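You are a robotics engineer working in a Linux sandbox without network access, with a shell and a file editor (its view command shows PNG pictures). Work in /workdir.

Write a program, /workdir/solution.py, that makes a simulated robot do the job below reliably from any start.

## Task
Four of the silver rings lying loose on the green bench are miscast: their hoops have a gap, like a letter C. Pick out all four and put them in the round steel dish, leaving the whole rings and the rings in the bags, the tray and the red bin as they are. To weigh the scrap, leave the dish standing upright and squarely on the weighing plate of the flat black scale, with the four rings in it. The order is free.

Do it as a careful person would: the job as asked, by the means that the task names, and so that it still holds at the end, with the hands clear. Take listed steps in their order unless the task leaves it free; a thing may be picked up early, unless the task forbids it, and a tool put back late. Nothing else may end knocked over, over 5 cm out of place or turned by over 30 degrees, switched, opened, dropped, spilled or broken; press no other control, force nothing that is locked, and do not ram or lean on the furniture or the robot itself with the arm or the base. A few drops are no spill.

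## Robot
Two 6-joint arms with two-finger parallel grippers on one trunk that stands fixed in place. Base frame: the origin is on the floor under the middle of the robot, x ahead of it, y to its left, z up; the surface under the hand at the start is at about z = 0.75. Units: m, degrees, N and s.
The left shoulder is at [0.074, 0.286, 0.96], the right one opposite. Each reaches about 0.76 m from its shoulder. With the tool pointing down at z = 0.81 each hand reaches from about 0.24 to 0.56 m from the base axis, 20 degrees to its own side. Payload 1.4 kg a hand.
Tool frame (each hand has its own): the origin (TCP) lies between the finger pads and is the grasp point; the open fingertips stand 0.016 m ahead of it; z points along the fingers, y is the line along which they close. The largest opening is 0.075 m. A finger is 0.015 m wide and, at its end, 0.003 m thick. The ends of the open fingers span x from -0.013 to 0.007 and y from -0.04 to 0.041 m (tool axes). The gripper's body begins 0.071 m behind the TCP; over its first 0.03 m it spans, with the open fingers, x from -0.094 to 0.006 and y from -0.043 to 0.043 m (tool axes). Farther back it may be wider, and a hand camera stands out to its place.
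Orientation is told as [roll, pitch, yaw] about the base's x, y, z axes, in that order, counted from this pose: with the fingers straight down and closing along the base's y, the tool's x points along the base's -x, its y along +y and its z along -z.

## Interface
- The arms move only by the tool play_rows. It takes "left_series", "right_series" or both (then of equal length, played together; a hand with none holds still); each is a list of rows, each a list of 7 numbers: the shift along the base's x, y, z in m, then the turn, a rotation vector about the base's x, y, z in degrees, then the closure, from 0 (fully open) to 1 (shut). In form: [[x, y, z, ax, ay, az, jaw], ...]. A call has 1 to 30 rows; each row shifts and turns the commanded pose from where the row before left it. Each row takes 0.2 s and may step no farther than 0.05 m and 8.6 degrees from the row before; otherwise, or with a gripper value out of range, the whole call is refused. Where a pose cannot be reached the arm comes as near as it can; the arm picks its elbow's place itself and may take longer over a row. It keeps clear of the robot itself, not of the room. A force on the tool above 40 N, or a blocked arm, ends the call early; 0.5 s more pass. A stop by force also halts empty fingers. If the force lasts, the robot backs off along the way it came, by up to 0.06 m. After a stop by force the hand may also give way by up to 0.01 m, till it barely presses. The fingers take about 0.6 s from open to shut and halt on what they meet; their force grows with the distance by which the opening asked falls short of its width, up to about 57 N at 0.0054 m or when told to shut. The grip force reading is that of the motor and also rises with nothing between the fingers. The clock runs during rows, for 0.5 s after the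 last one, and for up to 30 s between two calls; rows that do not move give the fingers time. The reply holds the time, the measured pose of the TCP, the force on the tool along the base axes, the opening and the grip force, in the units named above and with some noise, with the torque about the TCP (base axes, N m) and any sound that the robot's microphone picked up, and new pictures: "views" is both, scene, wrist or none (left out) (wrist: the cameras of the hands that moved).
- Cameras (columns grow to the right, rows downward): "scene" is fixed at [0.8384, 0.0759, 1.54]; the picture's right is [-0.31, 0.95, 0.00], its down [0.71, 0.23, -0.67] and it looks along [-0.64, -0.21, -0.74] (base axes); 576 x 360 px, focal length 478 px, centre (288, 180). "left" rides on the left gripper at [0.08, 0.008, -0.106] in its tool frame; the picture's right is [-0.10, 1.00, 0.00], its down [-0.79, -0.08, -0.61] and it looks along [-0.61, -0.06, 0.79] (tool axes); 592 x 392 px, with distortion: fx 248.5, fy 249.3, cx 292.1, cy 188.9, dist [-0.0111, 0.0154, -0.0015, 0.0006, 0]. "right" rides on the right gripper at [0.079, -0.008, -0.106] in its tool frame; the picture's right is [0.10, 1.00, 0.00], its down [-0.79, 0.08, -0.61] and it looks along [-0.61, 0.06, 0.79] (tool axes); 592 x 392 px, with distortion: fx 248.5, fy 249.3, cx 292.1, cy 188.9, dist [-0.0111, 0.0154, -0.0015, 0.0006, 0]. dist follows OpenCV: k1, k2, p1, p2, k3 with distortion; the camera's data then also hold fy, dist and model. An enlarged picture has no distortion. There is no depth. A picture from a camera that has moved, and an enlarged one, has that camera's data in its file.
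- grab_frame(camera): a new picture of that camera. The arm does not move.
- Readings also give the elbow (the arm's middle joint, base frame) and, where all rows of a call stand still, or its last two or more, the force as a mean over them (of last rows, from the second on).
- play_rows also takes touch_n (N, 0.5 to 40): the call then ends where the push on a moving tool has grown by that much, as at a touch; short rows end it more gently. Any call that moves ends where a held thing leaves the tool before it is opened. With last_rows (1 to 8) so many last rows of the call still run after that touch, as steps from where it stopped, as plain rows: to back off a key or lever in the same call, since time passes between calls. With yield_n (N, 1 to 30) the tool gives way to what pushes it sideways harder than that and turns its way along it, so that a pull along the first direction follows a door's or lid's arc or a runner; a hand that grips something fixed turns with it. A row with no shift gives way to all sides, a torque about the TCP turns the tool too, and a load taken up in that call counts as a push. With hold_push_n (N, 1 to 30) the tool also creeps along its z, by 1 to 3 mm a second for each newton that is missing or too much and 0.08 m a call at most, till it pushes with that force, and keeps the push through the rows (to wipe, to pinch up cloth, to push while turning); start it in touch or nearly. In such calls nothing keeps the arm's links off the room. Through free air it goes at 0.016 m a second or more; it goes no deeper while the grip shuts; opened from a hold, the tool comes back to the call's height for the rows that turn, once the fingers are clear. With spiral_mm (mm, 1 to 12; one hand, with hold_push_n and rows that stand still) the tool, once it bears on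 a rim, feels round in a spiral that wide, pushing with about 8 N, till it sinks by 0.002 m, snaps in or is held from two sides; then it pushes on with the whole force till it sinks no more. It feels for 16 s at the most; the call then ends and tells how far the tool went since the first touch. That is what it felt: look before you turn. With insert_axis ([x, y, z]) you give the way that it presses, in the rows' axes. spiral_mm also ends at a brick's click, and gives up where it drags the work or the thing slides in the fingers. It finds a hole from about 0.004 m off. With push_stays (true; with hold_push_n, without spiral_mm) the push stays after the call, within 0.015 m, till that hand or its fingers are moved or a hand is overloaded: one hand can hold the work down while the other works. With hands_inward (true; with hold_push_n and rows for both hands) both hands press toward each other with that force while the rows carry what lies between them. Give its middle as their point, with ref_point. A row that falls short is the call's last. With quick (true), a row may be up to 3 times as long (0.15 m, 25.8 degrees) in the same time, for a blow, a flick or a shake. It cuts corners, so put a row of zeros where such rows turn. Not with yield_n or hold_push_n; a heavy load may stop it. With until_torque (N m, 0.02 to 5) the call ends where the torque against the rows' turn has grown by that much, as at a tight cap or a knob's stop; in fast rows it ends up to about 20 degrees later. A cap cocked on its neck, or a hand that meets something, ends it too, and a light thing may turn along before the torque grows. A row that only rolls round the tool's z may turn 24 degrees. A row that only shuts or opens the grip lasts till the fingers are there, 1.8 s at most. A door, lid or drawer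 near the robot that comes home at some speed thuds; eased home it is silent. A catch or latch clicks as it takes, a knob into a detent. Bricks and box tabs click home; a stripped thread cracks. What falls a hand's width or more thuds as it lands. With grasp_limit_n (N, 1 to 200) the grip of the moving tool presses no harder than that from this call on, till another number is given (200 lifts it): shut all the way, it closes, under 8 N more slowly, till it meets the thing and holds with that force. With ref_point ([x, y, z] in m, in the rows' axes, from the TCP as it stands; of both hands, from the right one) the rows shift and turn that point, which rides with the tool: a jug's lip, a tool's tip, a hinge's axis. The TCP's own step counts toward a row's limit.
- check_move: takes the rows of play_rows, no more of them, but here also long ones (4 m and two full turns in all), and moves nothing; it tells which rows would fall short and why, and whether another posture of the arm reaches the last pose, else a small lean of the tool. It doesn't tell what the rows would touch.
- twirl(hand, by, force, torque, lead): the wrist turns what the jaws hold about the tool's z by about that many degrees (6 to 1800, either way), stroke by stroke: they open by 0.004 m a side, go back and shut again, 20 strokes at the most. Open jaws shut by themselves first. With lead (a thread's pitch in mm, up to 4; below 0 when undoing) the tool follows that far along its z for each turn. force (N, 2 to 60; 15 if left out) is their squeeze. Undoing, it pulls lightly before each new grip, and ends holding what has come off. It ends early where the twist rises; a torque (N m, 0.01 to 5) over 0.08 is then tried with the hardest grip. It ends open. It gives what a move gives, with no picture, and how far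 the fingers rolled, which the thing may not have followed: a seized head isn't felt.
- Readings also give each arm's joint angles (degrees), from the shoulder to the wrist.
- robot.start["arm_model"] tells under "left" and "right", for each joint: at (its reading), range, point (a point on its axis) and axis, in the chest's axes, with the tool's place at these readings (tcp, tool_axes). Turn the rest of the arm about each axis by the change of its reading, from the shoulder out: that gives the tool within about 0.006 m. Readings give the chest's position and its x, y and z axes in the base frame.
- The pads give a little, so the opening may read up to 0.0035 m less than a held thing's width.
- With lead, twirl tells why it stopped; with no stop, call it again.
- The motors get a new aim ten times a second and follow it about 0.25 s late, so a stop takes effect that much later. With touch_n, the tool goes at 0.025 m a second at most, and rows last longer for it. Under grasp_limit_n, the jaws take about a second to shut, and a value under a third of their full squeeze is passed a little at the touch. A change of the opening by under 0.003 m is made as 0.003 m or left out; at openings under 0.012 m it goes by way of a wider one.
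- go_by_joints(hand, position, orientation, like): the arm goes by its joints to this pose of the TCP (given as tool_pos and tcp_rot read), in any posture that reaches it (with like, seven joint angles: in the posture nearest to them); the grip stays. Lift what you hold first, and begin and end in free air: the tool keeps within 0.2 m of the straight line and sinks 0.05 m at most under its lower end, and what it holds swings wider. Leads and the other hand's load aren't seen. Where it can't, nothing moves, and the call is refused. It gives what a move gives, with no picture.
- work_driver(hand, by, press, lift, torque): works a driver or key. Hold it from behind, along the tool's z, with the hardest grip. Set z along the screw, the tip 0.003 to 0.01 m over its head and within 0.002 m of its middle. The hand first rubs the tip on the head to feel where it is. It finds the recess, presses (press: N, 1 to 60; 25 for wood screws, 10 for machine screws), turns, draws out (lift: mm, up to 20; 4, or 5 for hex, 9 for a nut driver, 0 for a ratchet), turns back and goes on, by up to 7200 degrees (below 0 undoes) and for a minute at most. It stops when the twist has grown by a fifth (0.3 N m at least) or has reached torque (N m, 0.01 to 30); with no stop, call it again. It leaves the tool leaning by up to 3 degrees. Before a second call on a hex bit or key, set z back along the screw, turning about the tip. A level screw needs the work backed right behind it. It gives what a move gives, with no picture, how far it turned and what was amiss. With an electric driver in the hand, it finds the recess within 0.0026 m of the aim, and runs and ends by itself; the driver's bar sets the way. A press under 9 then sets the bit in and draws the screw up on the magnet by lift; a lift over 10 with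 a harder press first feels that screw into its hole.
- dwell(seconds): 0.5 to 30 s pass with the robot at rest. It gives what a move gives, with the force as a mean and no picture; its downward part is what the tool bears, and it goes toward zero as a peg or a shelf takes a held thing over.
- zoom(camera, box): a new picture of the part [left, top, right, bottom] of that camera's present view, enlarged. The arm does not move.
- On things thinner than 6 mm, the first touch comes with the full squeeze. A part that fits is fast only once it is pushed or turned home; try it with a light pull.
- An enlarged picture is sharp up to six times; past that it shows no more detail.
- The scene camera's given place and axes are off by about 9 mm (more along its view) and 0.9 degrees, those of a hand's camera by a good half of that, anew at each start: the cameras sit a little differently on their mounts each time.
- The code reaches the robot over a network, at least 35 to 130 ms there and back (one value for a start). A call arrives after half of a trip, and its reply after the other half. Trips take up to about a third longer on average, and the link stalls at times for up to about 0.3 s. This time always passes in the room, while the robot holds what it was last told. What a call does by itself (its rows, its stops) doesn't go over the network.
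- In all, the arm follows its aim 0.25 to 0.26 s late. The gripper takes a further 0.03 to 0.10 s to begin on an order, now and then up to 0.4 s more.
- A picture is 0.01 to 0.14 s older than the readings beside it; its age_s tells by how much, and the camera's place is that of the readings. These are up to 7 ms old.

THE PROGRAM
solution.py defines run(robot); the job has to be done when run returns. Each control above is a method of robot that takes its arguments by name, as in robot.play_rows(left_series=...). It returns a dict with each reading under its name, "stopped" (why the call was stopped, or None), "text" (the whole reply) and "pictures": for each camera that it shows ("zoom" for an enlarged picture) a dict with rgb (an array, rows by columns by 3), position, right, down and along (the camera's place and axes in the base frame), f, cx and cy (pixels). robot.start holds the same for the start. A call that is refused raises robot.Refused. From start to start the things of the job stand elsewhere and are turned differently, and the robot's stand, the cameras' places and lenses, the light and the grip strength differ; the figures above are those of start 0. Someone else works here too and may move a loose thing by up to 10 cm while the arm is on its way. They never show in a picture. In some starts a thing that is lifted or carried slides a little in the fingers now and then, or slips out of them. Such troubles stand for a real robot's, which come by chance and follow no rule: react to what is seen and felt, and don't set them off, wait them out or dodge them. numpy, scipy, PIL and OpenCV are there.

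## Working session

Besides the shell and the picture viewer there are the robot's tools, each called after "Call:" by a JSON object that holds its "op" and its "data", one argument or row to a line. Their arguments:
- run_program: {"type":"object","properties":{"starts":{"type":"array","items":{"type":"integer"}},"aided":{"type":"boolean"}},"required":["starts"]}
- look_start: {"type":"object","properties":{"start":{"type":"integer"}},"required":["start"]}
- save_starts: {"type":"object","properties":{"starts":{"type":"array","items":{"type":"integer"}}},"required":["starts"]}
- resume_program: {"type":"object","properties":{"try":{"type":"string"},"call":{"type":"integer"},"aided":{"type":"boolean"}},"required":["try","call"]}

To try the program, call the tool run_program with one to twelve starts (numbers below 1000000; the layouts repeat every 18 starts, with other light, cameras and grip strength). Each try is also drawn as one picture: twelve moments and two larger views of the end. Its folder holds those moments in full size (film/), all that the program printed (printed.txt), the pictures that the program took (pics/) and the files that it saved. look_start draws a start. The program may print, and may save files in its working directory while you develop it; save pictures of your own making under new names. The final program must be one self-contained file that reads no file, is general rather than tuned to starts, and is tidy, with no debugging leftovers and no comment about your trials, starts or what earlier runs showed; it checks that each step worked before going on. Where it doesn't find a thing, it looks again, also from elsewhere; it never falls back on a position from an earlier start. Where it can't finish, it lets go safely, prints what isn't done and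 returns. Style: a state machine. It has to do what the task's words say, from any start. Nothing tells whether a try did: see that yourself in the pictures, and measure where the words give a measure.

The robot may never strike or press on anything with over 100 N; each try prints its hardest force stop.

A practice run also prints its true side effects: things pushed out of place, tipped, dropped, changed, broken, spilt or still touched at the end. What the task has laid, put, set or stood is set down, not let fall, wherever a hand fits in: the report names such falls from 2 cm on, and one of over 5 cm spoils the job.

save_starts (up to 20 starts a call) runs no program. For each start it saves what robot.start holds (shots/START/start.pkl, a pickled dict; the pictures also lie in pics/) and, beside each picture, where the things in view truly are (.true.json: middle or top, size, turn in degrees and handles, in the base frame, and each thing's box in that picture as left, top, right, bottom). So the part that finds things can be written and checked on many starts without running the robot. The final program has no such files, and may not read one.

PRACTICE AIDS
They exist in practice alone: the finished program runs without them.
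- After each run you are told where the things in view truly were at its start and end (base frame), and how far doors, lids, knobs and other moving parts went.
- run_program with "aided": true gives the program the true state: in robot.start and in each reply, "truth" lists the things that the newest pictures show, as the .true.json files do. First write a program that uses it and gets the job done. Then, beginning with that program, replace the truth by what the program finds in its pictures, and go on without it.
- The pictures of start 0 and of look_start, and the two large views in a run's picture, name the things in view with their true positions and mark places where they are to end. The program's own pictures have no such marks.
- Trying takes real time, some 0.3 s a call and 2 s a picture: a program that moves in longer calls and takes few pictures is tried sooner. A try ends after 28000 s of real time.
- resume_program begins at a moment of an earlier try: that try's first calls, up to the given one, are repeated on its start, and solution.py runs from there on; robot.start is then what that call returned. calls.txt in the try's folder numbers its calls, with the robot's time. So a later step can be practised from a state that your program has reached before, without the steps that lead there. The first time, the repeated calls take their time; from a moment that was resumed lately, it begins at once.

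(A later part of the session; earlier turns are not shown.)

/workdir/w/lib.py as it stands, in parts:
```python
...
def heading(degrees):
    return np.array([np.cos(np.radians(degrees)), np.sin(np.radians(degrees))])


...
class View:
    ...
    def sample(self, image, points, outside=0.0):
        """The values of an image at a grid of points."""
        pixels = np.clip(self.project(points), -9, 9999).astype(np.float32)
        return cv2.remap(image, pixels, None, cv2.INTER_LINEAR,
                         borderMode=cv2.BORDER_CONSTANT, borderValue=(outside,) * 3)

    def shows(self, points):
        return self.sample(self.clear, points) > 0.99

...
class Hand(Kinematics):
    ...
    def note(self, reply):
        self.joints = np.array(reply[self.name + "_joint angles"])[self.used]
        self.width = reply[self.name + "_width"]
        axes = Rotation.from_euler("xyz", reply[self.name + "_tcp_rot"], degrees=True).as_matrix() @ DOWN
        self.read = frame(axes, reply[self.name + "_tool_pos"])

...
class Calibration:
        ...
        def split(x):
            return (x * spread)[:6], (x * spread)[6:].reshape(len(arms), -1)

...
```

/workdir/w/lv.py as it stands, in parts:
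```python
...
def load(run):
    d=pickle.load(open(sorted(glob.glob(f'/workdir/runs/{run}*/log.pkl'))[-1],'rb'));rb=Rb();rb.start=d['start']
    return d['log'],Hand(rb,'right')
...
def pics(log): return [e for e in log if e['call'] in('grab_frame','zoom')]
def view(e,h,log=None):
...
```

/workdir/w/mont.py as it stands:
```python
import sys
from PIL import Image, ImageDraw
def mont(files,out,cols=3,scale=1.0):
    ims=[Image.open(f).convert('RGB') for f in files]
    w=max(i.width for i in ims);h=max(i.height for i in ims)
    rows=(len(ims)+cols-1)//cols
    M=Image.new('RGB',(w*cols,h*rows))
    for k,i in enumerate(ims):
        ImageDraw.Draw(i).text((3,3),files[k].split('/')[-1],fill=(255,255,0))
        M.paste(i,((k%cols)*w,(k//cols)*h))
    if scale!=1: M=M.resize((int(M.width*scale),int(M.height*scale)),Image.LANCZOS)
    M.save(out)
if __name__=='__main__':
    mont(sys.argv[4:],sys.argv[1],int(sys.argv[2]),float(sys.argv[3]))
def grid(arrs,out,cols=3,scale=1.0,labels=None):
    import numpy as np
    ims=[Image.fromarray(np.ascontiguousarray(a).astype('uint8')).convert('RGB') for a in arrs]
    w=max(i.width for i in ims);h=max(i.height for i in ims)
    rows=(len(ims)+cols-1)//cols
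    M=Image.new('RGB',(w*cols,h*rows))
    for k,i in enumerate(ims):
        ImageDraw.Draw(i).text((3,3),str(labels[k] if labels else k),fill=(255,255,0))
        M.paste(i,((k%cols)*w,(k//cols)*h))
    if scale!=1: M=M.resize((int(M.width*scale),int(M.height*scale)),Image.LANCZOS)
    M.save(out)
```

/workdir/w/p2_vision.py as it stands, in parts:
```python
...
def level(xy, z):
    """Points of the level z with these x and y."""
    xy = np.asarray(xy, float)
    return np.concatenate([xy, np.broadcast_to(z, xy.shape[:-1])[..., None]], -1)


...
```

```bash
cd /workdir/w && cat p5_job.py x_debug.py lv.py tr.py
```

```text
# ---------------------------------------------------------------- planning

def lowest(pose, opening):
    return carry_points(pose, gripper_points(opening))[:, 2].min()


def standing(axes, xy, z, opening):
    """The tool pose with the fingers' ends above xy and their lowest corner at the height z."""
    pose = frame(axes, level(xy, 0.0) - axes @ [-0.001, 0, TIP - 0.003])
    return shifted(pose, [0, 0, z - lowest(pose, opening)])


def room(points, dish=None, scale=None, rings=()):
    """The distance from each set of points to the robot's trunk and the things named."""
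    xy, z = points[..., :2], points[..., 2]

    def gap(beside, above):
        return np.hypot(np.maximum(beside, 0), np.maximum(above, 0)).min(-1)

    gaps = [gap(xy[..., 0] - TRUNK_FRONT, abs(z - np.mean(TRUNK_Z)) - np.ptp(TRUNK_Z) / 2)]
    if dish:
        wall = np.interp(z, [dish.base + dish.FLOOR_HEIGHT, dish.top], [dish.FLOOR, dish.RIM])
        gaps.append(gap(abs(distance(xy, dish.xy) - wall) - 0.002, z - dish.top))
    if scale:
        gaps.append(gap(scale.outside(xy, scale.place) - 0.002, z - scale.top))
    gaps += [gap(distance(xy, ring) - 0.012, z - BENCH_Z - Ring.HEIGHT) for ring in rings]
    return np.min(gaps, axis=0)


def swept(poses, opening, rise=0.045):
    """The gripper's points as it comes down along its fingers to each pose."""
    own = np.concatenate([gripper_points(opening) - [0, 0, back] for back in np.linspace(0, rise, 4)])
    return np.array([carry_points(pose, own) for pose in poses])


def sight_lines(hand, poses, point):
    return np.array([np.linspace(point, (pose @ hand.mount)[:3, 3], 25)[2:] for pose in poses])


def crowding(gaps, ample=0.015):
    return 12 * np.maximum(1 - gaps / ample, 0) ** 2 + 1000 * (gaps < 0.002)


def cheapest(hand, poses, costs, rise=0.0):
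    """The reachable pose of least cost, with that cost; strained joints and long ways count too."""
    joints, short = hand.solve(poses)
    if rise:
        short = np.maximum(short, hand.solve([backed(pose, pose[2, 3] + rise) for pose in poses])[1])
    strain = np.maximum(1 - np.minimum(joints - hand.low, hand.high - joints) / 8, 0) ** 2
    costs = costs + 2 * strain.sum(1) + (abs(joints - hand.joints).max(1) / 200) ** 2 + 1000 * (short > 5e-4)
    if costs.min() >= 1000:
        raise Trouble("no free pose is in reach")
    return poses[costs.argmin()], costs.min()


# ---------------------------------------------------------------- the job

class Job:
    """A state machine: each state is a method that returns the next one."""

    RINGS = 4
    PARKS = {"left": frame(DOWN, [0.25, 0.34, 0.99]), "right": frame(DOWN, [0.24, -0.36, 0.99])}
    SURVEY = [frame(attitude(*angles), position) for position, angles in (
        ([0.25, -0.20, 0.97], (0,)), ([0.25, 0.03, 0.95], (0,)), ([0.27, -0.02, 0.88], (80,)),
        ([0.40, 0.05, 0.95], (5, 15, 45)), ([0.42, -0.15, 0.95], (-20,)), ([0.36, -0.16, 0.87], (100, 15, 200)))]
    HOVER = 0.028

    def __init__(self, robot):
        self.robot = robot
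        self.idle, self.hand = Hand(robot, "left"), Hand(robot, "right")
        self.calibration = self.dish = self.scale = None
        self.spots, self.whole, self.laid = [], [], []
        self.ring = self.grasp = None
        self.surveys = 0

    def run(self):
        state = self.map_bench
        while state:
            state = state()

    # ------------------------------------------------------------ looking

    def scene(self):
        view = View(self.robot.grab_frame(camera="scene")["pictures"]["scene"])
        if self.calibration:
            view.pose = self.calibration.scene.pose
        return view

    def calibrate(self, view, joints, reaches):
        pairs = self.calibration.locate(self.hand.place(view, joints), reaches)
        if pairs:
            self.calibration.add(self.hand, joints, view, pairs)
            self.calibration.refit()
        self.hand.place(view, joints)
        return bool(pairs)

    def look(self):
        view = self.hand.picture()
        self.calibrate(view, self.hand.joints, (8,))
        self.note_spots(view)
        return view

    def note_spots(self, view):
        for spot in ring_spots(view):
            if all(distance(spot, known) > 0.02 for known in self.spots + self.whole):
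                self.spots.append(spot)

    def forget(self, spot):
        self.spots = [other for other in self.spots if distance(other, spot) > 0.02]

    def look_at(self, point, span):
        """Brings the hand camera above a point, at the distance `span`, and takes a picture."""
        hand = self.hand
        out = bearing(point[:2] - hand.shoulder)
        poses, slants = [], []
        for roll in range(-100, 101, 20):
            for lean in (0, 10, 20, 30):
                axes = attitude(out + roll, lean, out)
                sight = axes @ turn([0, -15, 0])[:, 2]
                poses.append(frame(axes, point - span * sight - axes @ hand.mount[:3, 3]))
                slants.append(np.degrees(np.arccos(-sight[2])))
        costs = ((np.array(slants) / 15) ** 2 + crowding(room(swept(poses, 0.05), self.dish, self.scale))
                 + crowding(room(sight_lines(hand, poses, point)), 0.03) / 100)
        hand.travel(cheapest(hand, poses, costs)[0], FULL_OPENING)
        return self.look()

    def ring_near(self, view, xy):
        return Ring(self.hand.close_up(view, level(xy, Ring.MIDDLE_Z), 0.03), xy)

    # ------------------------------------------------------------ states

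    def map_bench(self):
        for hand in (self.idle, self.hand):
            hand.travel(self.PARKS[hand.name], FULL_OPENING)
        self.calibration = Calibration(self.scene())
        return self.survey

    def survey(self):
        hand, shots = self.hand, []
        for pose in self.SURVEY:
            hand.travel(pose, FULL_OPENING)
            shots.append((hand.picture(), hand.joints))
        hand.measure_tips([view for view, _ in shots])
        missed = [shot for shot in shots if not self.calibrate(*shot, (30, 6))]
        missed = [shot for shot in missed if not self.calibrate(*shot, (30, 6))]
        views = [hand.place(*shot) for shot in shots] + [self.calibration.scene]
        self.dish, self.scale = Dish([0, 0, 0]).find(views), Scale([0, 0, 0]).find(views)
        for view in views:
            self.note_spots(view)
        self.surveys += 1
        return self.inspect

    def inspect(self):
        if len(self.laid) == self.RINGS:
            return self.size_up
        if not self.spots:
            return self.survey if self.surveys < 2 else None
        spot = min(self.spots, key=lambda xy: xy[0])
        view = self.look_at(level(spot, Ring.MIDDLE_Z), 0.22)
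        spot = min(ring_spots(view) + [spot], key=lambda xy: distance(xy, spot) or 0.02)
        self.ring = self.ring_near(view, spot)
        self.forget(spot)
        if self.ring.miscast:
            return self.hover
        if self.ring.fit > 0.2:
            self.whole.append(self.ring.xy)
        return self.inspect

    def hover(self):
        hand, ring = self.hand, self.ring
        opening = 2 * ring.radius + 0.018
        choices = np.array([(twist, lean) for twist in range(0, 360, 10) for lean in (-25, -17, -9, 0, 9, 17, 25, 30)])
        poses = [standing(attitude(ring.yaw + twist, lean, ring.yaw + twist), ring.xy, BENCH_Z, opening)
                 for twist, lean in choices]
        hovers = [backed(pose, pose[2, 3] + self.HOVER) for pose in poses]
        costs = ((wrap(choices[:, 0], 180) / 22) ** 2 + (choices[:, 1] / 15) ** 2
                 + crowding(room(swept(poses, opening), self.dish, self.scale, self.spots + self.whole))
                 + crowding(room(sight_lines(hand, hovers, level(ring.xy, BENCH_Z)), self.dish)) / 150)
        self.grasp = cheapest(hand, poses, costs, 0.05)[0]
        hand.travel(backed(self.grasp, self.grasp[2, 3] + self.HOVER), opening)
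        view = self.look()
        self.ring = self.ring_near(view, ring.xy)
        self.forget(ring.xy)
        if not self.ring.miscast:
            return self.inspect
        self.grasp = shifted(self.grasp, level(self.ring.xy - ring.xy, 0.0))
        return self.pinch

    def pinch(self):
        hand = self.hand
        hand.settle(backed(self.grasp, self.grasp[2, 3] + self.HOVER), 0.003)
        for height, tolerance in ((0.016, 0.0025), (0.003, 0.0015)):
            goal = backed(self.grasp, self.grasp[2, 3] + height)
            hand.move(goal, pace=0.01)
            hand.settle(goal, tolerance)
        hand.move(shifted(goal, [0, 0, -0.010]), pace=0.005, rest=3)
        print('   touch %.1f' % (lowest(hand.pose, hand.width) * 1e3))
        hand.set_jaws(0.0, grasp_limit_n=20)
        return self.carry

    def carry(self):
        hand, dish = self.hand, self.dish
        opening = hand.width + 0.012
        out = bearing(dish.xy - hand.shoulder)
        choices = np.array([(way, roll, lean) for way in range(0, 360, 30) for roll in range(-90, 91, 30) for lean in (0, 10, 20, 28)])
        poses = [standing(attitude(out + roll, lean, out), dish.xy + 0.028 * heading(way), dish.base + dish.FLOOR_HEIGHT + 0.003, opening)
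                 for way, roll, lean in choices]
        apart = np.array([min([distance(0.028 * heading(way), other) for other in self.laid] + [1]) for way in choices[:, 0]])
        costs = (choices[:, 2] / 20) ** 2 + crowding(room(swept(poses, opening), dish)) + 15 * np.maximum(1 - apart / 0.038, 0)
        drop = cheapest(hand, poses, costs, 0.045)[0]
        up = backed(self.grasp, self.grasp[2, 3] + 0.05)
        hand.move(up, pace=0.015)
        hand.settle(up, 0.002)
        over = backed(drop, drop[2, 3] + 0.033)
        hand.move(over, pace=0.025, rest=2)
        view = self.look()
        hand.settle(over, 0.003)
        hand.move(drop, pace=0.015)
        hand.set_jaws(opening)
        self.laid.append(carry_points(drop, np.array([0, 0, TIP]))[:2] - dish.xy)
        return self.inspect

    def size_up(self):
        view = self.look_at(level(self.scale.xy, self.scale.top), 0.3)
        self.scale.refine([view])
        view = self.look_at(level(self.dish.xy, self.dish.top), 0.27)
        self.dish.refine([view])
        self.hand.close_up(view, level(self.dish.xy, self.dish.base), 0.07)
        return self.grip_dish

    def rim_poses(self, xy, base, side, extra=(0,)):
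        out = bearing(self.hand.shoulder - xy)
        poses, costs = [], []
        for way in range(-90, 91, 10):
            for more in extra:
                axes = attitude(out + way + side * 90, Dish.FLARE + more, out + way + 180)
                rim = level(xy + (Dish.RIM - 0.001) * heading(out + way), base + Dish.HEIGHT)
                poses.append(frame(axes, rim - axes @ [-0.005, 0, TIP - 0.019]))
                costs.append((way / 60) ** 2 + (more / 2) ** 2)
        return poses, np.array(costs)

    def grip_dish(self):
        hand, dish, scale = self.hand, self.dish, self.scale
        plans = []
        for side in (-1, 1):
            try:
                poses, costs = self.rim_poses(dish.xy, dish.base, side, (0, 3, 6, 9))
                pick = cheapest(hand, poses, costs + crowding(room(swept(poses, 0.03), None, scale)), 0.035)
                put = cheapest(hand, *self.rim_poses(scale.pan, scale.top, side, (0, 3, 6, 9)), 0.02)
                plans.append((pick[1] + put[1], pick[0], put[0]))
            except Trouble:
                continue
        _, pick, put = min(plans, key=lambda plan: plan[0])
        above = backed(pick, pick[2, 3] + 0.035)
        hand.travel(above, 0.03)
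        self.look()
        hand.settle(above, 0.003)
        hand.move(pick, pace=0.012)
        hand.settle(pick, 0.0015)
        hand.set_jaws(0.0, grasp_limit_n=200)
        self.look()
        up = shifted(pick, [0, 0, 0.035])
        hand.move(up, pace=0.008)
        hand.settle(up, 0.003)
        self.look()
        over = shifted(put, [0, 0, 0.017])
        hand.move(over, pace=0.015)
        hand.settle(over, 0.002)
        self.look()
        hand.move(shifted(put, [0, 0, -0.002]), pace=0.005, rest=2)
        self.look()
        hand.set_jaws(0.025)
        hand.move(backed(put, put[2, 3] + 0.035), pace=0.012)
        self.dish = Dish([*scale.pan, 0], scale.top)
        view = self.look_at(level(scale.pan, self.dish.top), 0.27)
        self.hand.close_up(view, level(self.dish.xy, self.dish.base), 0.07)
        hand.travel(self.PARKS["right"])
        self.scene()


import pickle, time, traceback
LOG = []
np.set_printoptions(precision=1, suppress=True, linewidth=170)
class Spy:
    def __init__(s, robot): s.r = robot; s.start = robot.start; s.Refused = robot.Refused; s.n = 0; s.job = None; s.state = ''; s.clock = 0
    def __getattr__(s, name):
        def call(**kw):
            r = getattr(s.r, name)(**kw); s.n += 1; s.clock = r.get('clock', s.clock)
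            e = dict(n=s.n, call=name, state=s.state, kw=kw, reply={k: v for k, v in r.items() if k != 'text'})
            if s.job: e.update(error=s.job.hand.error.copy(), command=s.job.hand.command.copy(), joints=s.job.hand.joints.copy(), width=s.job.hand.width)
            LOG.append(e)
            odd = [k + ': ' + str(v) for k, v in r.items() if 'reach' in k or 'sound' in k or 'heard' in k]
            if r.get('stopped') or odd: print('   !', s.n, s.state, str(r.get('stopped'))[:150], [o[:150] for o in odd])
            return r
        return call
def run(robot):
    spy = Spy(robot); job = Job(spy); spy.job = job
    def wrapped(name):
        f = getattr(job, name)
        def g(*a):
            spy.state = name; nxt = f(*a); h = job.hand; extra = ''
            if name in ('inspect', 'hover') and job.ring is not None: r = job.ring; extra = '%s y%.0f r%.1f f%.2f %s %s' % ((r.xy * 1e3).round(1), r.yaw, r.radius * 1e3, r.fit, (r.dbg * 100).astype(int), r.miscast)
            if name == 'survey': extra = 'dish %s %.2f scale %s %.1f %.2f spots %s mount %s' % (job.dish.xy * 1e3, job.dish.support, job.scale.xy * 1e3, wrap(job.scale.place[2]), job.scale.support, (np.array(job.spots) * 1e3).round().astype(int).tolist(), h.error[6:9] * 1e3)
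            if name == 'pinch': extra = 'off %s w %.1f lean %.0f rel %.0f' % ((h.pose[:3, 3] - job.grasp[:3, 3]) * 1e3, h.width * 1e3, np.degrees(np.arccos(-job.grasp[2, 2])), wrap(bearing(job.grasp[:2, 1]) - 90 - job.ring.yaw, 180))
            print(spy.n, '%.0fs' % spy.clock, name, extra)
            LOG.append(dict(call='state', state=name, dish=job.dish and (job.dish.place.copy(), job.dish.base), scale=job.scale and job.scale.place.copy(), ring=job.ring and job.ring.place.copy(), grasp=job.grasp, scene=job.calibration and job.calibration.scene.pose))
            return nxt
        setattr(job, name, g)
    for name in STATES: wrapped(name)
    try: job.run()
    except Exception: print(traceback.format_exc()[-600:])
    pickle.dump(dict(log=LOG, start=robot.start), open('log.pkl', 'wb'))
STATES = ['map_bench', 'survey', 'inspect', 'hover', 'pinch', 'carry', 'size_up', 'grip_dish']
import pickle,sys,glob
from lib import *
from mont import grid
np.set_printoptions(precision=1,suppress=True,linewidth=200)
class Rb: pass
def load(run):
    d=pickle.load(open(sorted(glob.glob(f'/workdir/runs/{run}*/log.pkl'))[-1],'rb'));rb=Rb();rb.start=d['start']
    return d['log'],Hand(rb,'right')
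def pic(e): return list(e['reply']['pictures'].values())[0]
def pics(log): return [e for e in log if e['call'] in('grab_frame','zoom')]
def view(e,h,log=None):
    v=View(pic(e));h.error=e['error']
    if log:
        later=[x for x in log if x.get('n',0)>e['n']]
        if later and e['state']!='survey': h.error=later[0]['error']
        if e['state']=='survey': h.error=[x for x in later if x['state']!='survey'][0]['error']
    if e['kw']['camera']=='scene':
        v.pose=[x for x in log[log.index(e):] if x['call']=='state'][0]['scene'];return v
    if e['call']=='grab_frame': v.hide(carry_points(v.read@np.linalg.inv(h.mount),gripper_points(e['width'])[:-4]))
    return h.place(v,e['joints'])
if __name__=='__main__':
    log,h=load(sys.argv[1]);P=pics(log)
    if len(sys.argv)>2 and sys.argv[2]=='moves':
        a,b=int(sys.argv[3]),int(sys.argv[4])
        for e in log:
            if a<=e.get('n',-1)<=b and e['call']=='play_rows':
                r=e['reply'];h.error=e['error'];h.note(r);p=h.pose
                print(e['n'],e['state'],len(e['kw'].get('right_series',[])),'pos',p[:3,3]*1e3,'low %.1f'%(lowest(p,h.width)*1e3),'q-c',h.joints-e['command'],'F',np.array(r['right_ft_force']),'w %.1f g %.0f'%(h.width*1e3,r['right_grip_force']),r['stopped'] or '')
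    else:
        if len(sys.argv)>2: ns=eval(sys.argv[2]);P=[e for e in P if e['n'] in ns]
        cols=int(sys.argv[3]) if len(sys.argv)>3 else 3
        grid([pic(e)['rgb'] for e in P],'/workdir/w/a.png',cols,min(1,3/cols),['%d %s'%(e['n'],e['state']) for e in P])
from lv import *
for run in sys.argv[1:]:
    log,h=load(run);last={};print(run)
    for e in log:
        for t in e.get('reply',{}).get('truth',None) or []:
            if t['name'].startswith('misc') or 'dish' in t['name'] or t['name']=='bench scale':
                key=(t['name'][:7],t.get('id'),round(max(t['size'][:2]),3) if t['name'].startswith('misc') else 0);c=np.array(t['centre'])*1e3
                L=last.setdefault(t['name'],[])
                if all(distance(c,o)>1.2 for o in L):
                    if e['state'] not in ('survey','map_bench'): print('  ',e['n'],e['state'],t['name'][:7],c,t.get('yaw'),t.get('tilt'))
                    L.append(c)
```

View /workdir/start0/pics/000_scene.png

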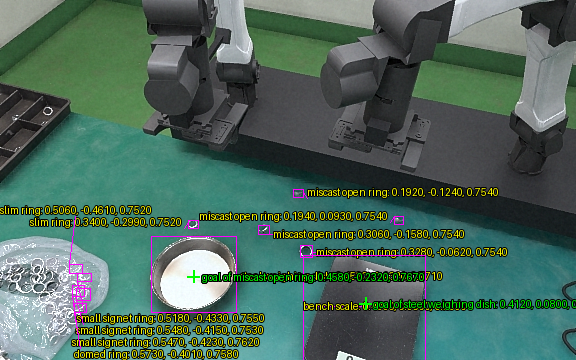

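```bash
cd /workdir/w && cat truths.txt | head -40; python3 lv.py 007_start2 '[109,110,111,119,124,130,132,135,136,137,140]' 3; ls /workdir/runs
```

```text
--- 0 [0.2692, 0.0419, 1.0068] [0.3187, -0.2313, 1.0091] [-0.0001, 0.0001, 0.9598] [0.8384 0.0759 1.54  ] [-0.6357 -0.2099 -0.7428] 477.8
    ('bench scale', (0.43, 0.08, 0.759)) [0.17, 0.22, 0.018] 90.0 0
    ('bench scale pan', (0.412, 0.08, 0.768)) [0.146, 0.14] 90.0 None
    ('bench scale tare button', (0.516, 0.135, 0.769)) None None None
    ('domed ring', (0.573, -0.401, 0.758)) [0.02, 0.019, 0.013] 106.0 151
    ('faceted band ring', (0.514, 0.211, 0.759)) [0.019, 0.018, 0.006] -20.0 90
    ('miscast open ring', (0.192, -0.124, 0.754)) [0.019, 0.02, 0.013] 10.0 14
    ('miscast open ring', (0.194, 0.093, 0.754)) [0.017, 0.018, 0.013] -27.0 15
    ('miscast open ring', (0.306, -0.158, 0.754)) [0.019, 0.02, 0.013] 73.0 14
    ('miscast open ring', (0.328, -0.062, 0.754)) [0.021, 0.023, 0.013] -152.0 12
    ('slim ring', (0.34, -0.299, 0.752)) [0.021, 0.019, 0.004] 90.0 2
    ('slim ring', (0.506, -0.461, 0.752)) [0.022, 0.02, 0.004] 112.0 1
    ('slim ring', (0.536, -0.419, 0.756)) [0.022, 0.02, 0.004] -109.0 154
    ('small signet ring', (0.518, -0.433, 0.755)) [0.022, 0.019, 0.01] -38.0 163
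    ('small signet ring', (0.547, -0.423, 0.762)) [0.022, 0.019, 0.01] -27.0 15
    ('small signet ring', (0.548, -0.415, 0.753)) [0.025, 0.022, 0.01] 124.0 171
    ('steel weighing dish', (0.458, -0.232, 0.771)) [0.15, 0.146, 0.042] -57.0 0
--- 1 [0.301, 0.1374, 0.9831] [0.3066, -0.1282, 0.9833] [-0.0, 0.0001, 0.9601] [1.0326 0.1094 1.3971] [-0.7587 -0.1877 -0.6239] 494.5
    ('bench scale', (0.53, 0.13, 0.759)) [0.17, 0.22, 0.018] 90.0 0
    ('bench scale pan', (0.512, 0.13, 0.768)) [0.146, 0.14] 90.0 None
    ('bench scale tare button', (0.616, 0.185, 0.769)) None None None
    ('faceted band ring', (0.598, 0.309, 0.757)) [0.021, 0.02, 0.006] -83.0 28
    ('faceted band ring', (0.607, 0.302, 0.756)) [0.02, 0.019, 0.006] -31.0 160
    ('faceted band ring', (0.614, 0.261, 0.759)) [0.019, 0.018, 0.006] -20.0 90
    ('faceted band ring', (0.621, 0.297, 0.767)) [0.019, 0.018, 0.006] -58.0 39
    ('faceted band ring', (0.623, 0.292, 0.763)) [0.021, 0.02, 0.006] 12.0 48
    ('faceted band ring', (0.623, 0.305, 0.767)) [0.019, 0.018, 0.006] 132.0 128
    ('faceted band ring', (0.632, 0.28, 0.759)) [0.019, 0.018, 0.006] -42.0 132
    ('miscast open ring', (0.23, 0.073, 0.754)) [0.017, 0.018, 0.013] 76.0 15
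    ('miscast open ring', (0.355, 0.091, 0.754)) [0.019, 0.02, 0.013] -11.0 14
    ('miscast open ring', (0.388, -0.102, 0.754)) [0.021, 0.023, 0.013] 154.0 12
    ('miscast open ring', (0.411, -0.054, 0.754)) [0.019, 0.02, 0.013] 14.0 14
    ('slim ring', (0.44, -0.249, 0.752)) [0.021, 0.019, 0.004] 90.0 2
    ('steel weighing dish', (0.576, -0.117, 0.771)) [0.15, 0.146, 0.042] -4.0 0
--- 2 [0.2677, 0.0567, 0.9837] [0.3366, -0.2052, 0.9836] [0.0001, 0.0001, 0.96] [ 0.8114 -0.0203  1.6107] [-0.5306 -0.0353 -0.8469] 476.0
    ('bench scale', (0.48, 0.13, 0.759)) [0.17, 0.22, 0.018] 90.0 0
    ('bench scale pan', (0.462, 0.13, 0.768)) [0.146, 0.14] 90.0 None
    ('bench scale tare button', (0.566, 0.185, 0.769)) None None None
    ('miscast open ring', (0.263, 0.124, 0.754)) [0.017, 0.018, 0.013] -44.0 15
    ('miscast open ring', (0.365, -0.176, 0.754)) [0.019, 0.02, 0.013] -20.0 14
002_start0
003_start1
003_start11
004_start0
004_start1
004_start12
004_start5
004_start7
005_start2
006_start2
007_start0
007_start2
007_start7
```

View /workdir/w/a.png

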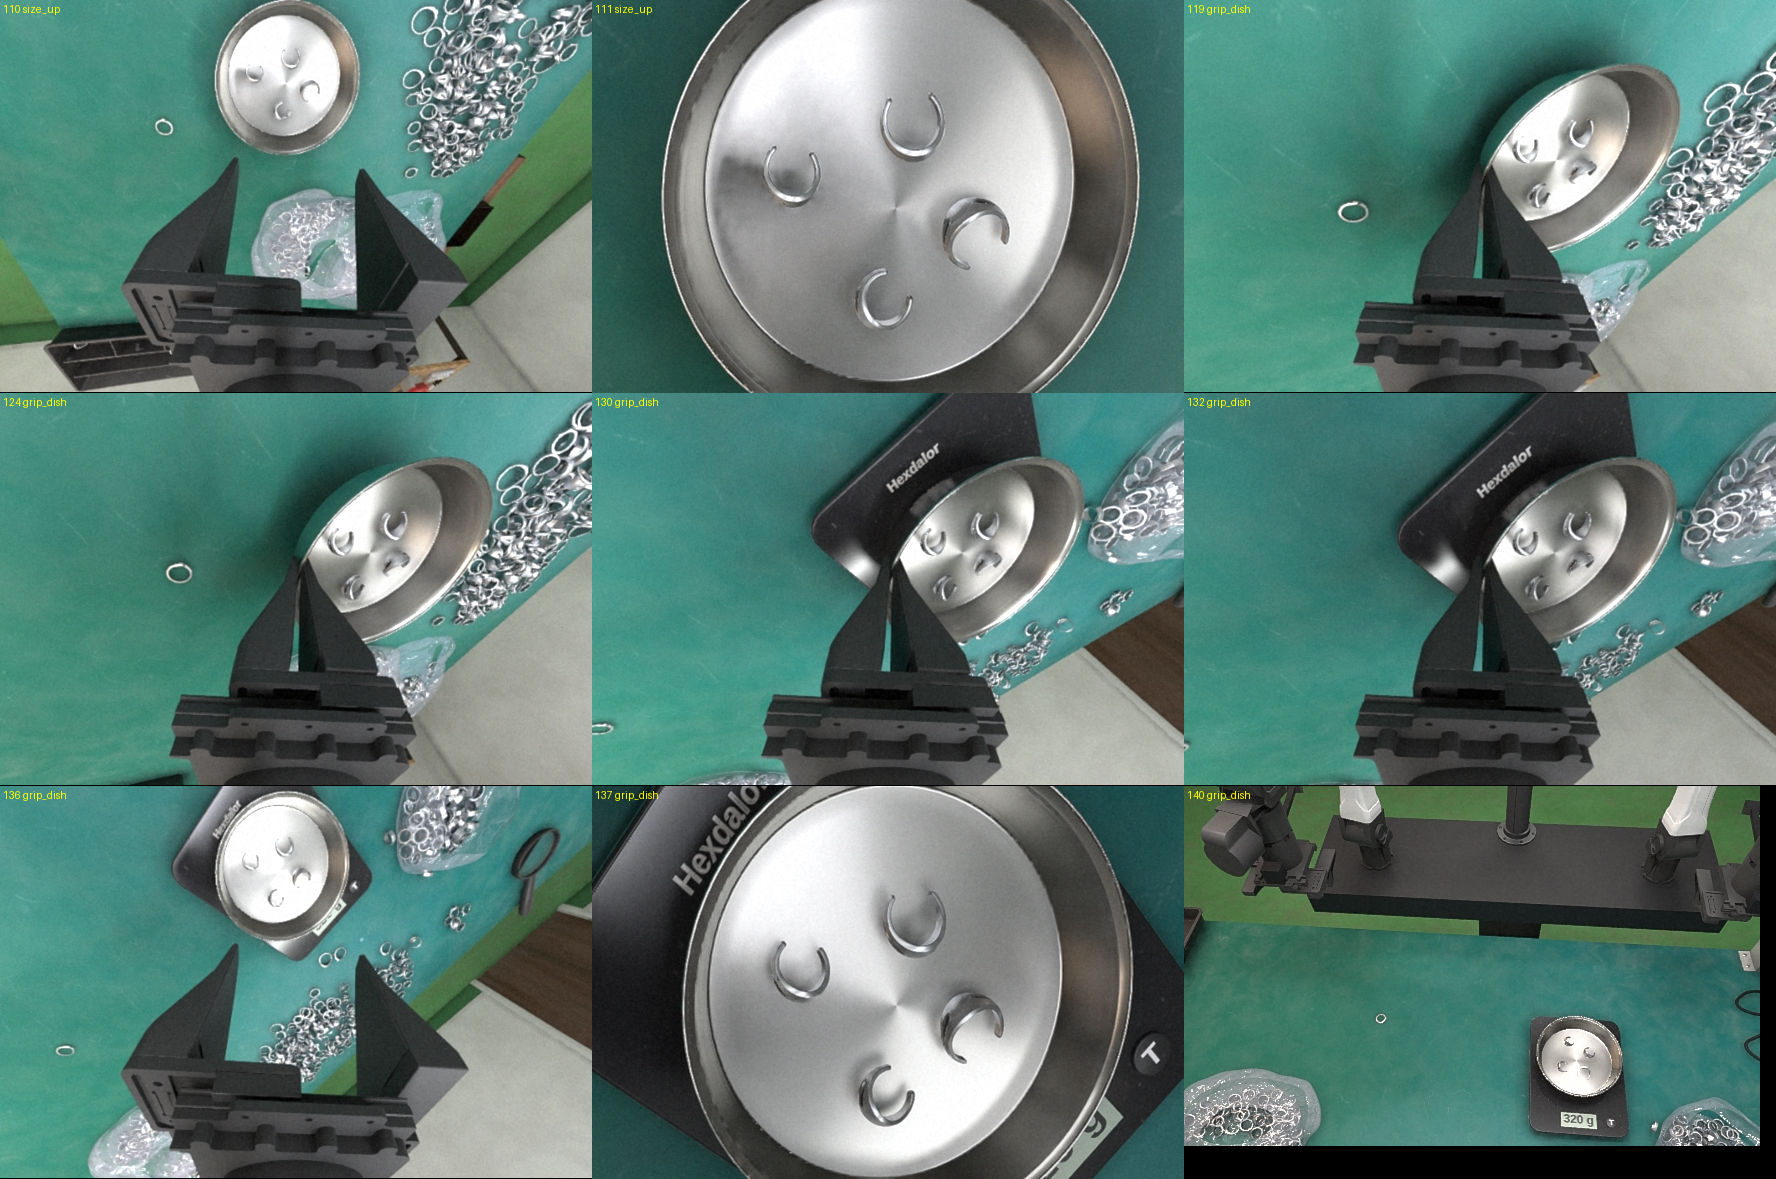

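```bash
cd /workdir/w && cat > lay.py <<'E'
import re
cur=None;rows={}
for l in open('truths.txt'):
    if l.startswith('---'): cur=int(l.split()[1]);rows[cur]={'C':[],'o':[]};continue
    m=re.match(r"\s*\('([^']+)', \(([^)]+)\)\) (.*)",l)
    n=m.group(1);p=[round(float(v)*1000) for v in m.group(2).split(',')]
    if n.startswith('misc'): rows[cur]['C'].append(tuple(p[:2]))
    elif n=='bench scale pan': rows[cur]['pan']=p[:2]
    elif 'dish' in n: rows[cur]['dish']=p[:2]
    elif 'ring' in n and p[2]<756: rows[cur]['o'].append(tuple(p[:2]))
for k,v in rows.items(): print(k,'pan',v.get('pan'),'dish',v.get('dish'),'C',v['C'],'other',sorted(v['o'])[:2])
E
python3 lay.py
```

```text
0 pan [412, 80] dish [458, -232] C [(192, -124), (194, 93), (306, -158), (328, -62)] other [(340, -299), (506, -461)]
1 pan [512, 130] dish [576, -117] C [(230, 73), (355, 91), (388, -102), (411, -54)] other [(440, -249)]
2 pan [462, 130] dish [528, -175] C [(263, 124), (365, -176), (379, 1), (410, -89)] other [(390, -249), (556, -411)]
3 pan [412, 130] dish [469, -205] C [(198, 6), (216, -44), (286, 108), (316, -164)] other [(340, -249), (586, 76)]
4 pan [412, 80] dish [465, -114] C [(205, 139), (254, -217), (307, -104), (321, -37)] other [(340, -299)]
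5 pan [462, 130] dish [513, -57] C [(176, 114), (274, -52), (298, 45), (422, -219)] other [(390, -249), (558, -453)]
6 pan [412, 130] dish [459, -175] C [(266, 23), (268, 94), (271, -180), (309, -54)] other [(340, -249), (518, -383)]
7 pan [512, 180] dish [558, -14] C [(235, 74), (440, 66), (446, -125), (450, -58)] other [(440, -199)]
8 pan [462, 130] dish [528, -98] C [(249, 30), (287, -107), (306, -29), (383, -15)] other [(390, -249)]
9 pan [462, 180] dish [526, -148] C [(244, -16), (284, -10), (288, 72), (336, -56)] other [(390, -199), (556, -361)]
10 pan [462, 180] dish [492, -65] C [(304, -38), (306, -94), (308, 9), (356, -115)] other [(390, -199)]
11 pan [462, 130] dish [482, -179] C [(246, 25), (280, -47), (326, -57), (390, -38)] other [(390, -249), (556, -411)]
12 pan [462, 80] dish [532, -147] C [(239, -97), (307, -205), (367, -75), (398, -159)] other [(390, -299), (556, -461)]
13 pan [412, 130] dish [503, -63] C [(221, -30), (225, -78), (277, 27), (359, -75)] other [(340, -249), (518, -383)]
14 pan [512, 130] dish [592, -81] C [(301, 32), (377, -27), (389, -120), (401, 17)] other [(440, -249)]
15 pan [512, 130] dish [528, -163] C [(288, -62), (301, -100), (373, 103), (394, -152)] other [(440, -249)]
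16 pan [462, 180] dish [530, -63] C [(208, 51), (319, -39), (325, 96), (389, -16)] other [(390, -199)]
17 pan [462, 130] dish [526, -166] C [(235, -110), (301, 7), (323, -75), (383, -83)] other [(390, -249), (556, -411)]
```

```bash
cd /workdir/w && cat > t14.py <<'E'
from lv import *
np.set_printoptions(precision=2,suppress=True,linewidth=200)
for run in ['007_start0','007_start2','007_start7','006_start2']:
    log,h=load(run);prev=None;D=[];L=[]
    for e in log:
        if e['call']=='play_rows' and 'right_series' in e['kw']:
            h.note(e['reply'])
            if prev is not None and e['state'] in('survey','inspect','hover') and len(e['kw']['right_series'])<30:
                D.append(h.joints-prev);L.append(e['command']-h.joints)
            prev=h.joints
    D=np.array(D);L=np.array(L);print(run,len(D))
    for j in range(6):
        m=abs(L[:,j])<3
        p=L[m&(L[:,j]>0),j];n=L[m&(L[:,j]<0),j]
        print('  j',j,'pos %.2f+-%.2f (%d) neg %.2f+-%.2f (%d)'%(np.median(p),p.std(),len(p),np.median(n),n.std(),len(n)))
E
python3 t14.py; python3 lv.py 007_start2 moves 112 136; python3 - <<'E'
import sys;sys.path.insert(0,'/workdir/w')
from lv import *
log,h=load('007_start2')
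e=[e for e in log if e.get('n')==136][0]
for t in e['reply']['truth']:
    if 'ring' not in t['name'] or 'misc' in t['name']: print(t)
E
```

```text
007_start0 16
  j 0 pos 0.15+-0.09 (10) neg -0.26+-0.08 (6)
  j 1 pos 0.69+-0.28 (9) neg -0.64+-0.15 (7)
  j 2 pos 0.26+-0.17 (9) neg -0.59+-0.57 (7)
  j 3 pos 0.43+-0.27 (5) neg -0.24+-0.14 (11)
  j 4 pos 0.27+-0.18 (7) neg -0.14+-0.07 (9)
  j 5 pos 0.26+-0.18 (9) neg -0.38+-0.19 (7)
007_start2 15
  j 0 pos 0.14+-0.19 (10) neg -0.15+-0.10 (5)
  j 1 pos 0.66+-0.28 (9) neg -0.62+-0.28 (6)
  j 2 pos 0.33+-0.31 (10) neg -0.36+-0.43 (5)
  j 3 pos 0.13+-0.21 (5) neg -0.40+-0.18 (10)
  j 4 pos 0.03+-0.19 (8) neg -0.06+-0.13 (7)
  j 5 pos 0.31+-0.27 (7) neg -0.30+-0.22 (8)
007_start7 15
  j 0 pos 0.18+-0.08 (8) neg -0.31+-0.04 (7)
  j 1 pos 0.57+-0.23 (8) neg -0.69+-0.14 (7)
  j 2 pos 0.26+-0.17 (12) neg -0.48+-0.16 (3)
  j 3 pos 0.39+-0.18 (3) neg -0.24+-0.14 (12)
  j 4 pos 0.11+-0.12 (8) neg -0.18+-0.09 (7)
  j 5 pos 0.33+-0.12 (9) neg -0.50+-0.13 (6)
006_start2 15
  j 0 pos 0.18+-0.14 (8) neg -0.15+-0.10 (7)
  j 1 pos 0.86+-0.21 (9) neg -0.62+-0.20 (6)
  j 2 pos 0.41+-0.21 (8) neg -0.32+-0.26 (7)
  j 3 pos 0.33+-0.15 (5) neg -0.37+-0.22 (10)
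  j 4 pos 0.16+-0.17 (12) neg -0.15+-0.04 (3)
  j 5 pos 0.36+-0.22 (7) neg -0.18+-0.21 (8)
112 grip_dish 17 pos [ 439.4 -195.1  829.2] low 808.6 q-c [-0.4 -0.8 -0.3  0.8  0.2 -0.1] F [-0.4 -0.1  1.9] w 29.6 g 0 
114 grip_dish 2 pos [ 438.6 -192.2  824.7] low 804.1 q-c [-0.4 -0.8 -0.1  0.4  0.1 -0.1] F [ 0.1 -0.2  1. ] w 29.6 g 0 
115 grip_dish 8 pos [ 444.8 -188.1  787.4] low 766.9 q-c [-0.2 -0.9  0.5  0.5  0.  -0.2] F [-1.8 -1.1  1. ] w 29.6 g 0 
116 grip_dish 2 pos [ 451.  -187.9  789.6] low 769.1 q-c [-0.1 -0.7 -0.1  0.5 -0.1 -0.2] F [-0.4  0.   0.4] w 29.6 g 0 
117 grip_dish 2 pos [ 449.9 -188.9  788.8] low 768.2 q-c [-0.1 -0.5 -0.4  0.5 -0.2 -0.2] F [ 1.3 -0.3  1.1] w 29.6 g 0 
118 grip_dish 3 pos [ 452.2 -186.9  790.7] low 774.0 q-c [ 0.  -0.5 -0.4  0.1 -0.5 -0.2] F [-1.1 -0.6  2.6] w 3.7 g 53 
120 grip_dish 11 pos [ 434.1 -192.2  803.6] low 786.9 q-c [-0.   1.8  0.7  1.5  0.2 -0.2] F [-0.2 -0.2 -5.2] w 3.6 g 53 
121 grip_dish 5 pos [ 440.4 -191.6  818.8] low 802.1 q-c [ 0.   1.8  1.1  2.7  0.8 -0.1] F [ 1.   0.3 -5.9] w 3.6 g 53 
122 grip_dish 3 pos [ 446.1 -190.8  822.4] low 805.7 q-c [-0.   1.8  1.3  2.8  1.2 -0.1] F [ 0.6 -0.1 -5.9] w 3.6 g 53 
123 grip_dish 2 pos [ 449.6 -189.3  825.5] low 808.8 q-c [ 0.   1.8  1.   3.1  1.3 -0.1] F [-0.2  0.6 -6.8] w 3.6 g 53 
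125 grip_dish 30 pos [411.1  84.3 837.6] low 820.9 q-c [-0.2  0.3  1.3  2.8  0.8 -0.2] F [-5.1 -4.4 -3.7] w 3.6 g 53 
126 grip_dish 2 pos [410.8  84.5 837.6] low 820.9 q-c [-0.2  0.3  1.3  2.7  0.8 -0.2] F [-3.  -4.7 -2.7] w 3.6 g 53 
127 grip_dish 4 pos [409.5  82.9 826.4] low 809.7 q-c [-0.2  0.4  0.9  2.9  0.8 -0.2] F [-3.1 -3.3 -2.6] w 3.6 g 54 
128 grip_dish 2 pos [409.4  83.3 825.9] low 809.2 q-c [-0.2  0.4  0.8  2.8  0.6 -0.2] F [-0.9  0.  -1.7] w 3.6 g 53 
129 grip_dish 2 pos [407.4  81.3 822.8] low 806.1 q-c [-0.3  0.2  1.3  2.5  0.5 -0.3] F [ 1.9  1.7 -1.9] w 3.6 g 53 
131 grip_dish 9 pos [409.4  84.2 812.1] low 795.4 q-c [-0.2 -0.5  1.   2.5  0.5 -0.3] F [-2.2 -2.7  0.7] w 3.6 g 54 
133 grip_dish 3 pos [414.7  88.8 814.4] low 794.2 q-c [-0.2 -0.5  1.   0.7  0.5 -0.3] F [-2.7 -3.  -0.8] w 24.7 g 1 
134 grip_dish 7 pos [411.3  85.6 849.5] low 829.1 q-c [-0.2  0.4  0.2 -0.3  0.5 -0.2] F [ 2.9  2.3 -0.9] w 24.6 g 0 
135 grip_dish 10 pos [435.3  89.4 961.1] low 931.9 q-c [ 0.3 -0.9  0.7 -0.3  0.1 -0.4] F [-5.  -3.5 -1.7] w 74.7 g 0 
{'name': 'miscast open ring', 'centre': [0.448, 0.15, 0.786], 'size': [0.019, 0.02, 0.013], 'yaw': -43.0, 'tilt': 14, 'foot_top_z': [0.778, 0.795]}
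{'name': 'steel weighing dish', 'centre': [0.462, 0.128, 0.789], 'size': [0.15, 0.146, 0.042], 'yaw': -65.0, 'tilt': 0, 'foot_top_z': [0.768, 0.81]}
{'name': 'miscast open ring', 'centre': [0.478, 0.102, 0.786], 'size': [0.019, 0.02, 0.013], 'yaw': -96.0, 'tilt': 14, 'foot_top_z': [0.778, 0.795]}
{'name': 'miscast open ring', 'centre': [0.486, 0.14, 0.786], 'size': [0.021, 0.023, 0.013], 'yaw': 165.0, 'tilt': 12, 'foot_top_z': [0.778, 0.795]}
{'name': 'miscast open ring', 'centre': [0.428, 0.115, 0.786], 'size': [0.017, 0.018, 0.013], 'yaw': -58.0, 'tilt': 15, 'foot_top_z': [0.778, 0.795]}
{'name': 'bench scale pan', 'top': [0.462, 0.13, 0.768], 'size': [0.146, 0.14], 'yaw': 90.0}
{'name': 'bench scale', 'centre': [0.48, 0.13, 0.759], 'size': [0.17, 0.22, 0.018], 'yaw': 90.0, 'tilt': 0, 'foot_top_z': [0.75, 0.768]}
{'name': 'bench scale tare button', 'centre': [0.566, 0.185, 0.769], 'handles': [[0.566, 0.185, 0.771]], 'moves': 'slides', 'axis': [0.0, 0.0, -1.0], 'now': -0.0, 'shut_open': [0.0, 0.002]}
```

```bash
cd /workdir/w && cat > t15.py <<'E'
from lv import *
from PIL import Image
log,h=load('007_start2');rows=[]
def truth(e,name):
    for x in log[:log.index(e)+1][::-1]:
        for t in x.get('reply',{}).get('truth',None) or []:
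            if t['name']==name: return t
for e in pics(log):
    if e['n'] in (2,3,110,111,113,119,124,130,136,137,140) or e['state']=='carry':
        v=view(e,h,log);t=truth(e,'steel weighing dish');c=np.array(t['centre'])
        a=heading(np.arange(0,360,0.4)).T;r=np.arange(0.060,0.090,0.0004)
        P=level(c[:2]+r[:,None,None]*a[None],c[2]+0.021)
        im=v.sample(v.rgb,P);im[~v.shows(P)]*=0.5
        red=np.clip((np.log(v.sample(v.rgb[...,0].copy(),P)+5)-2.5)*85,0,255)
        im=np.concatenate([im,np.repeat(red[...,None],3,2)],1).astype(np.uint8).copy()
        cv2.putText(im,str(e['n']),(2,70),0,0.5,(255,255,0));rows.append(im)
Image.fromarray(np.concatenate(rows)).save('a.png')
E
python3 t15.py
```

```text
(no output)
```

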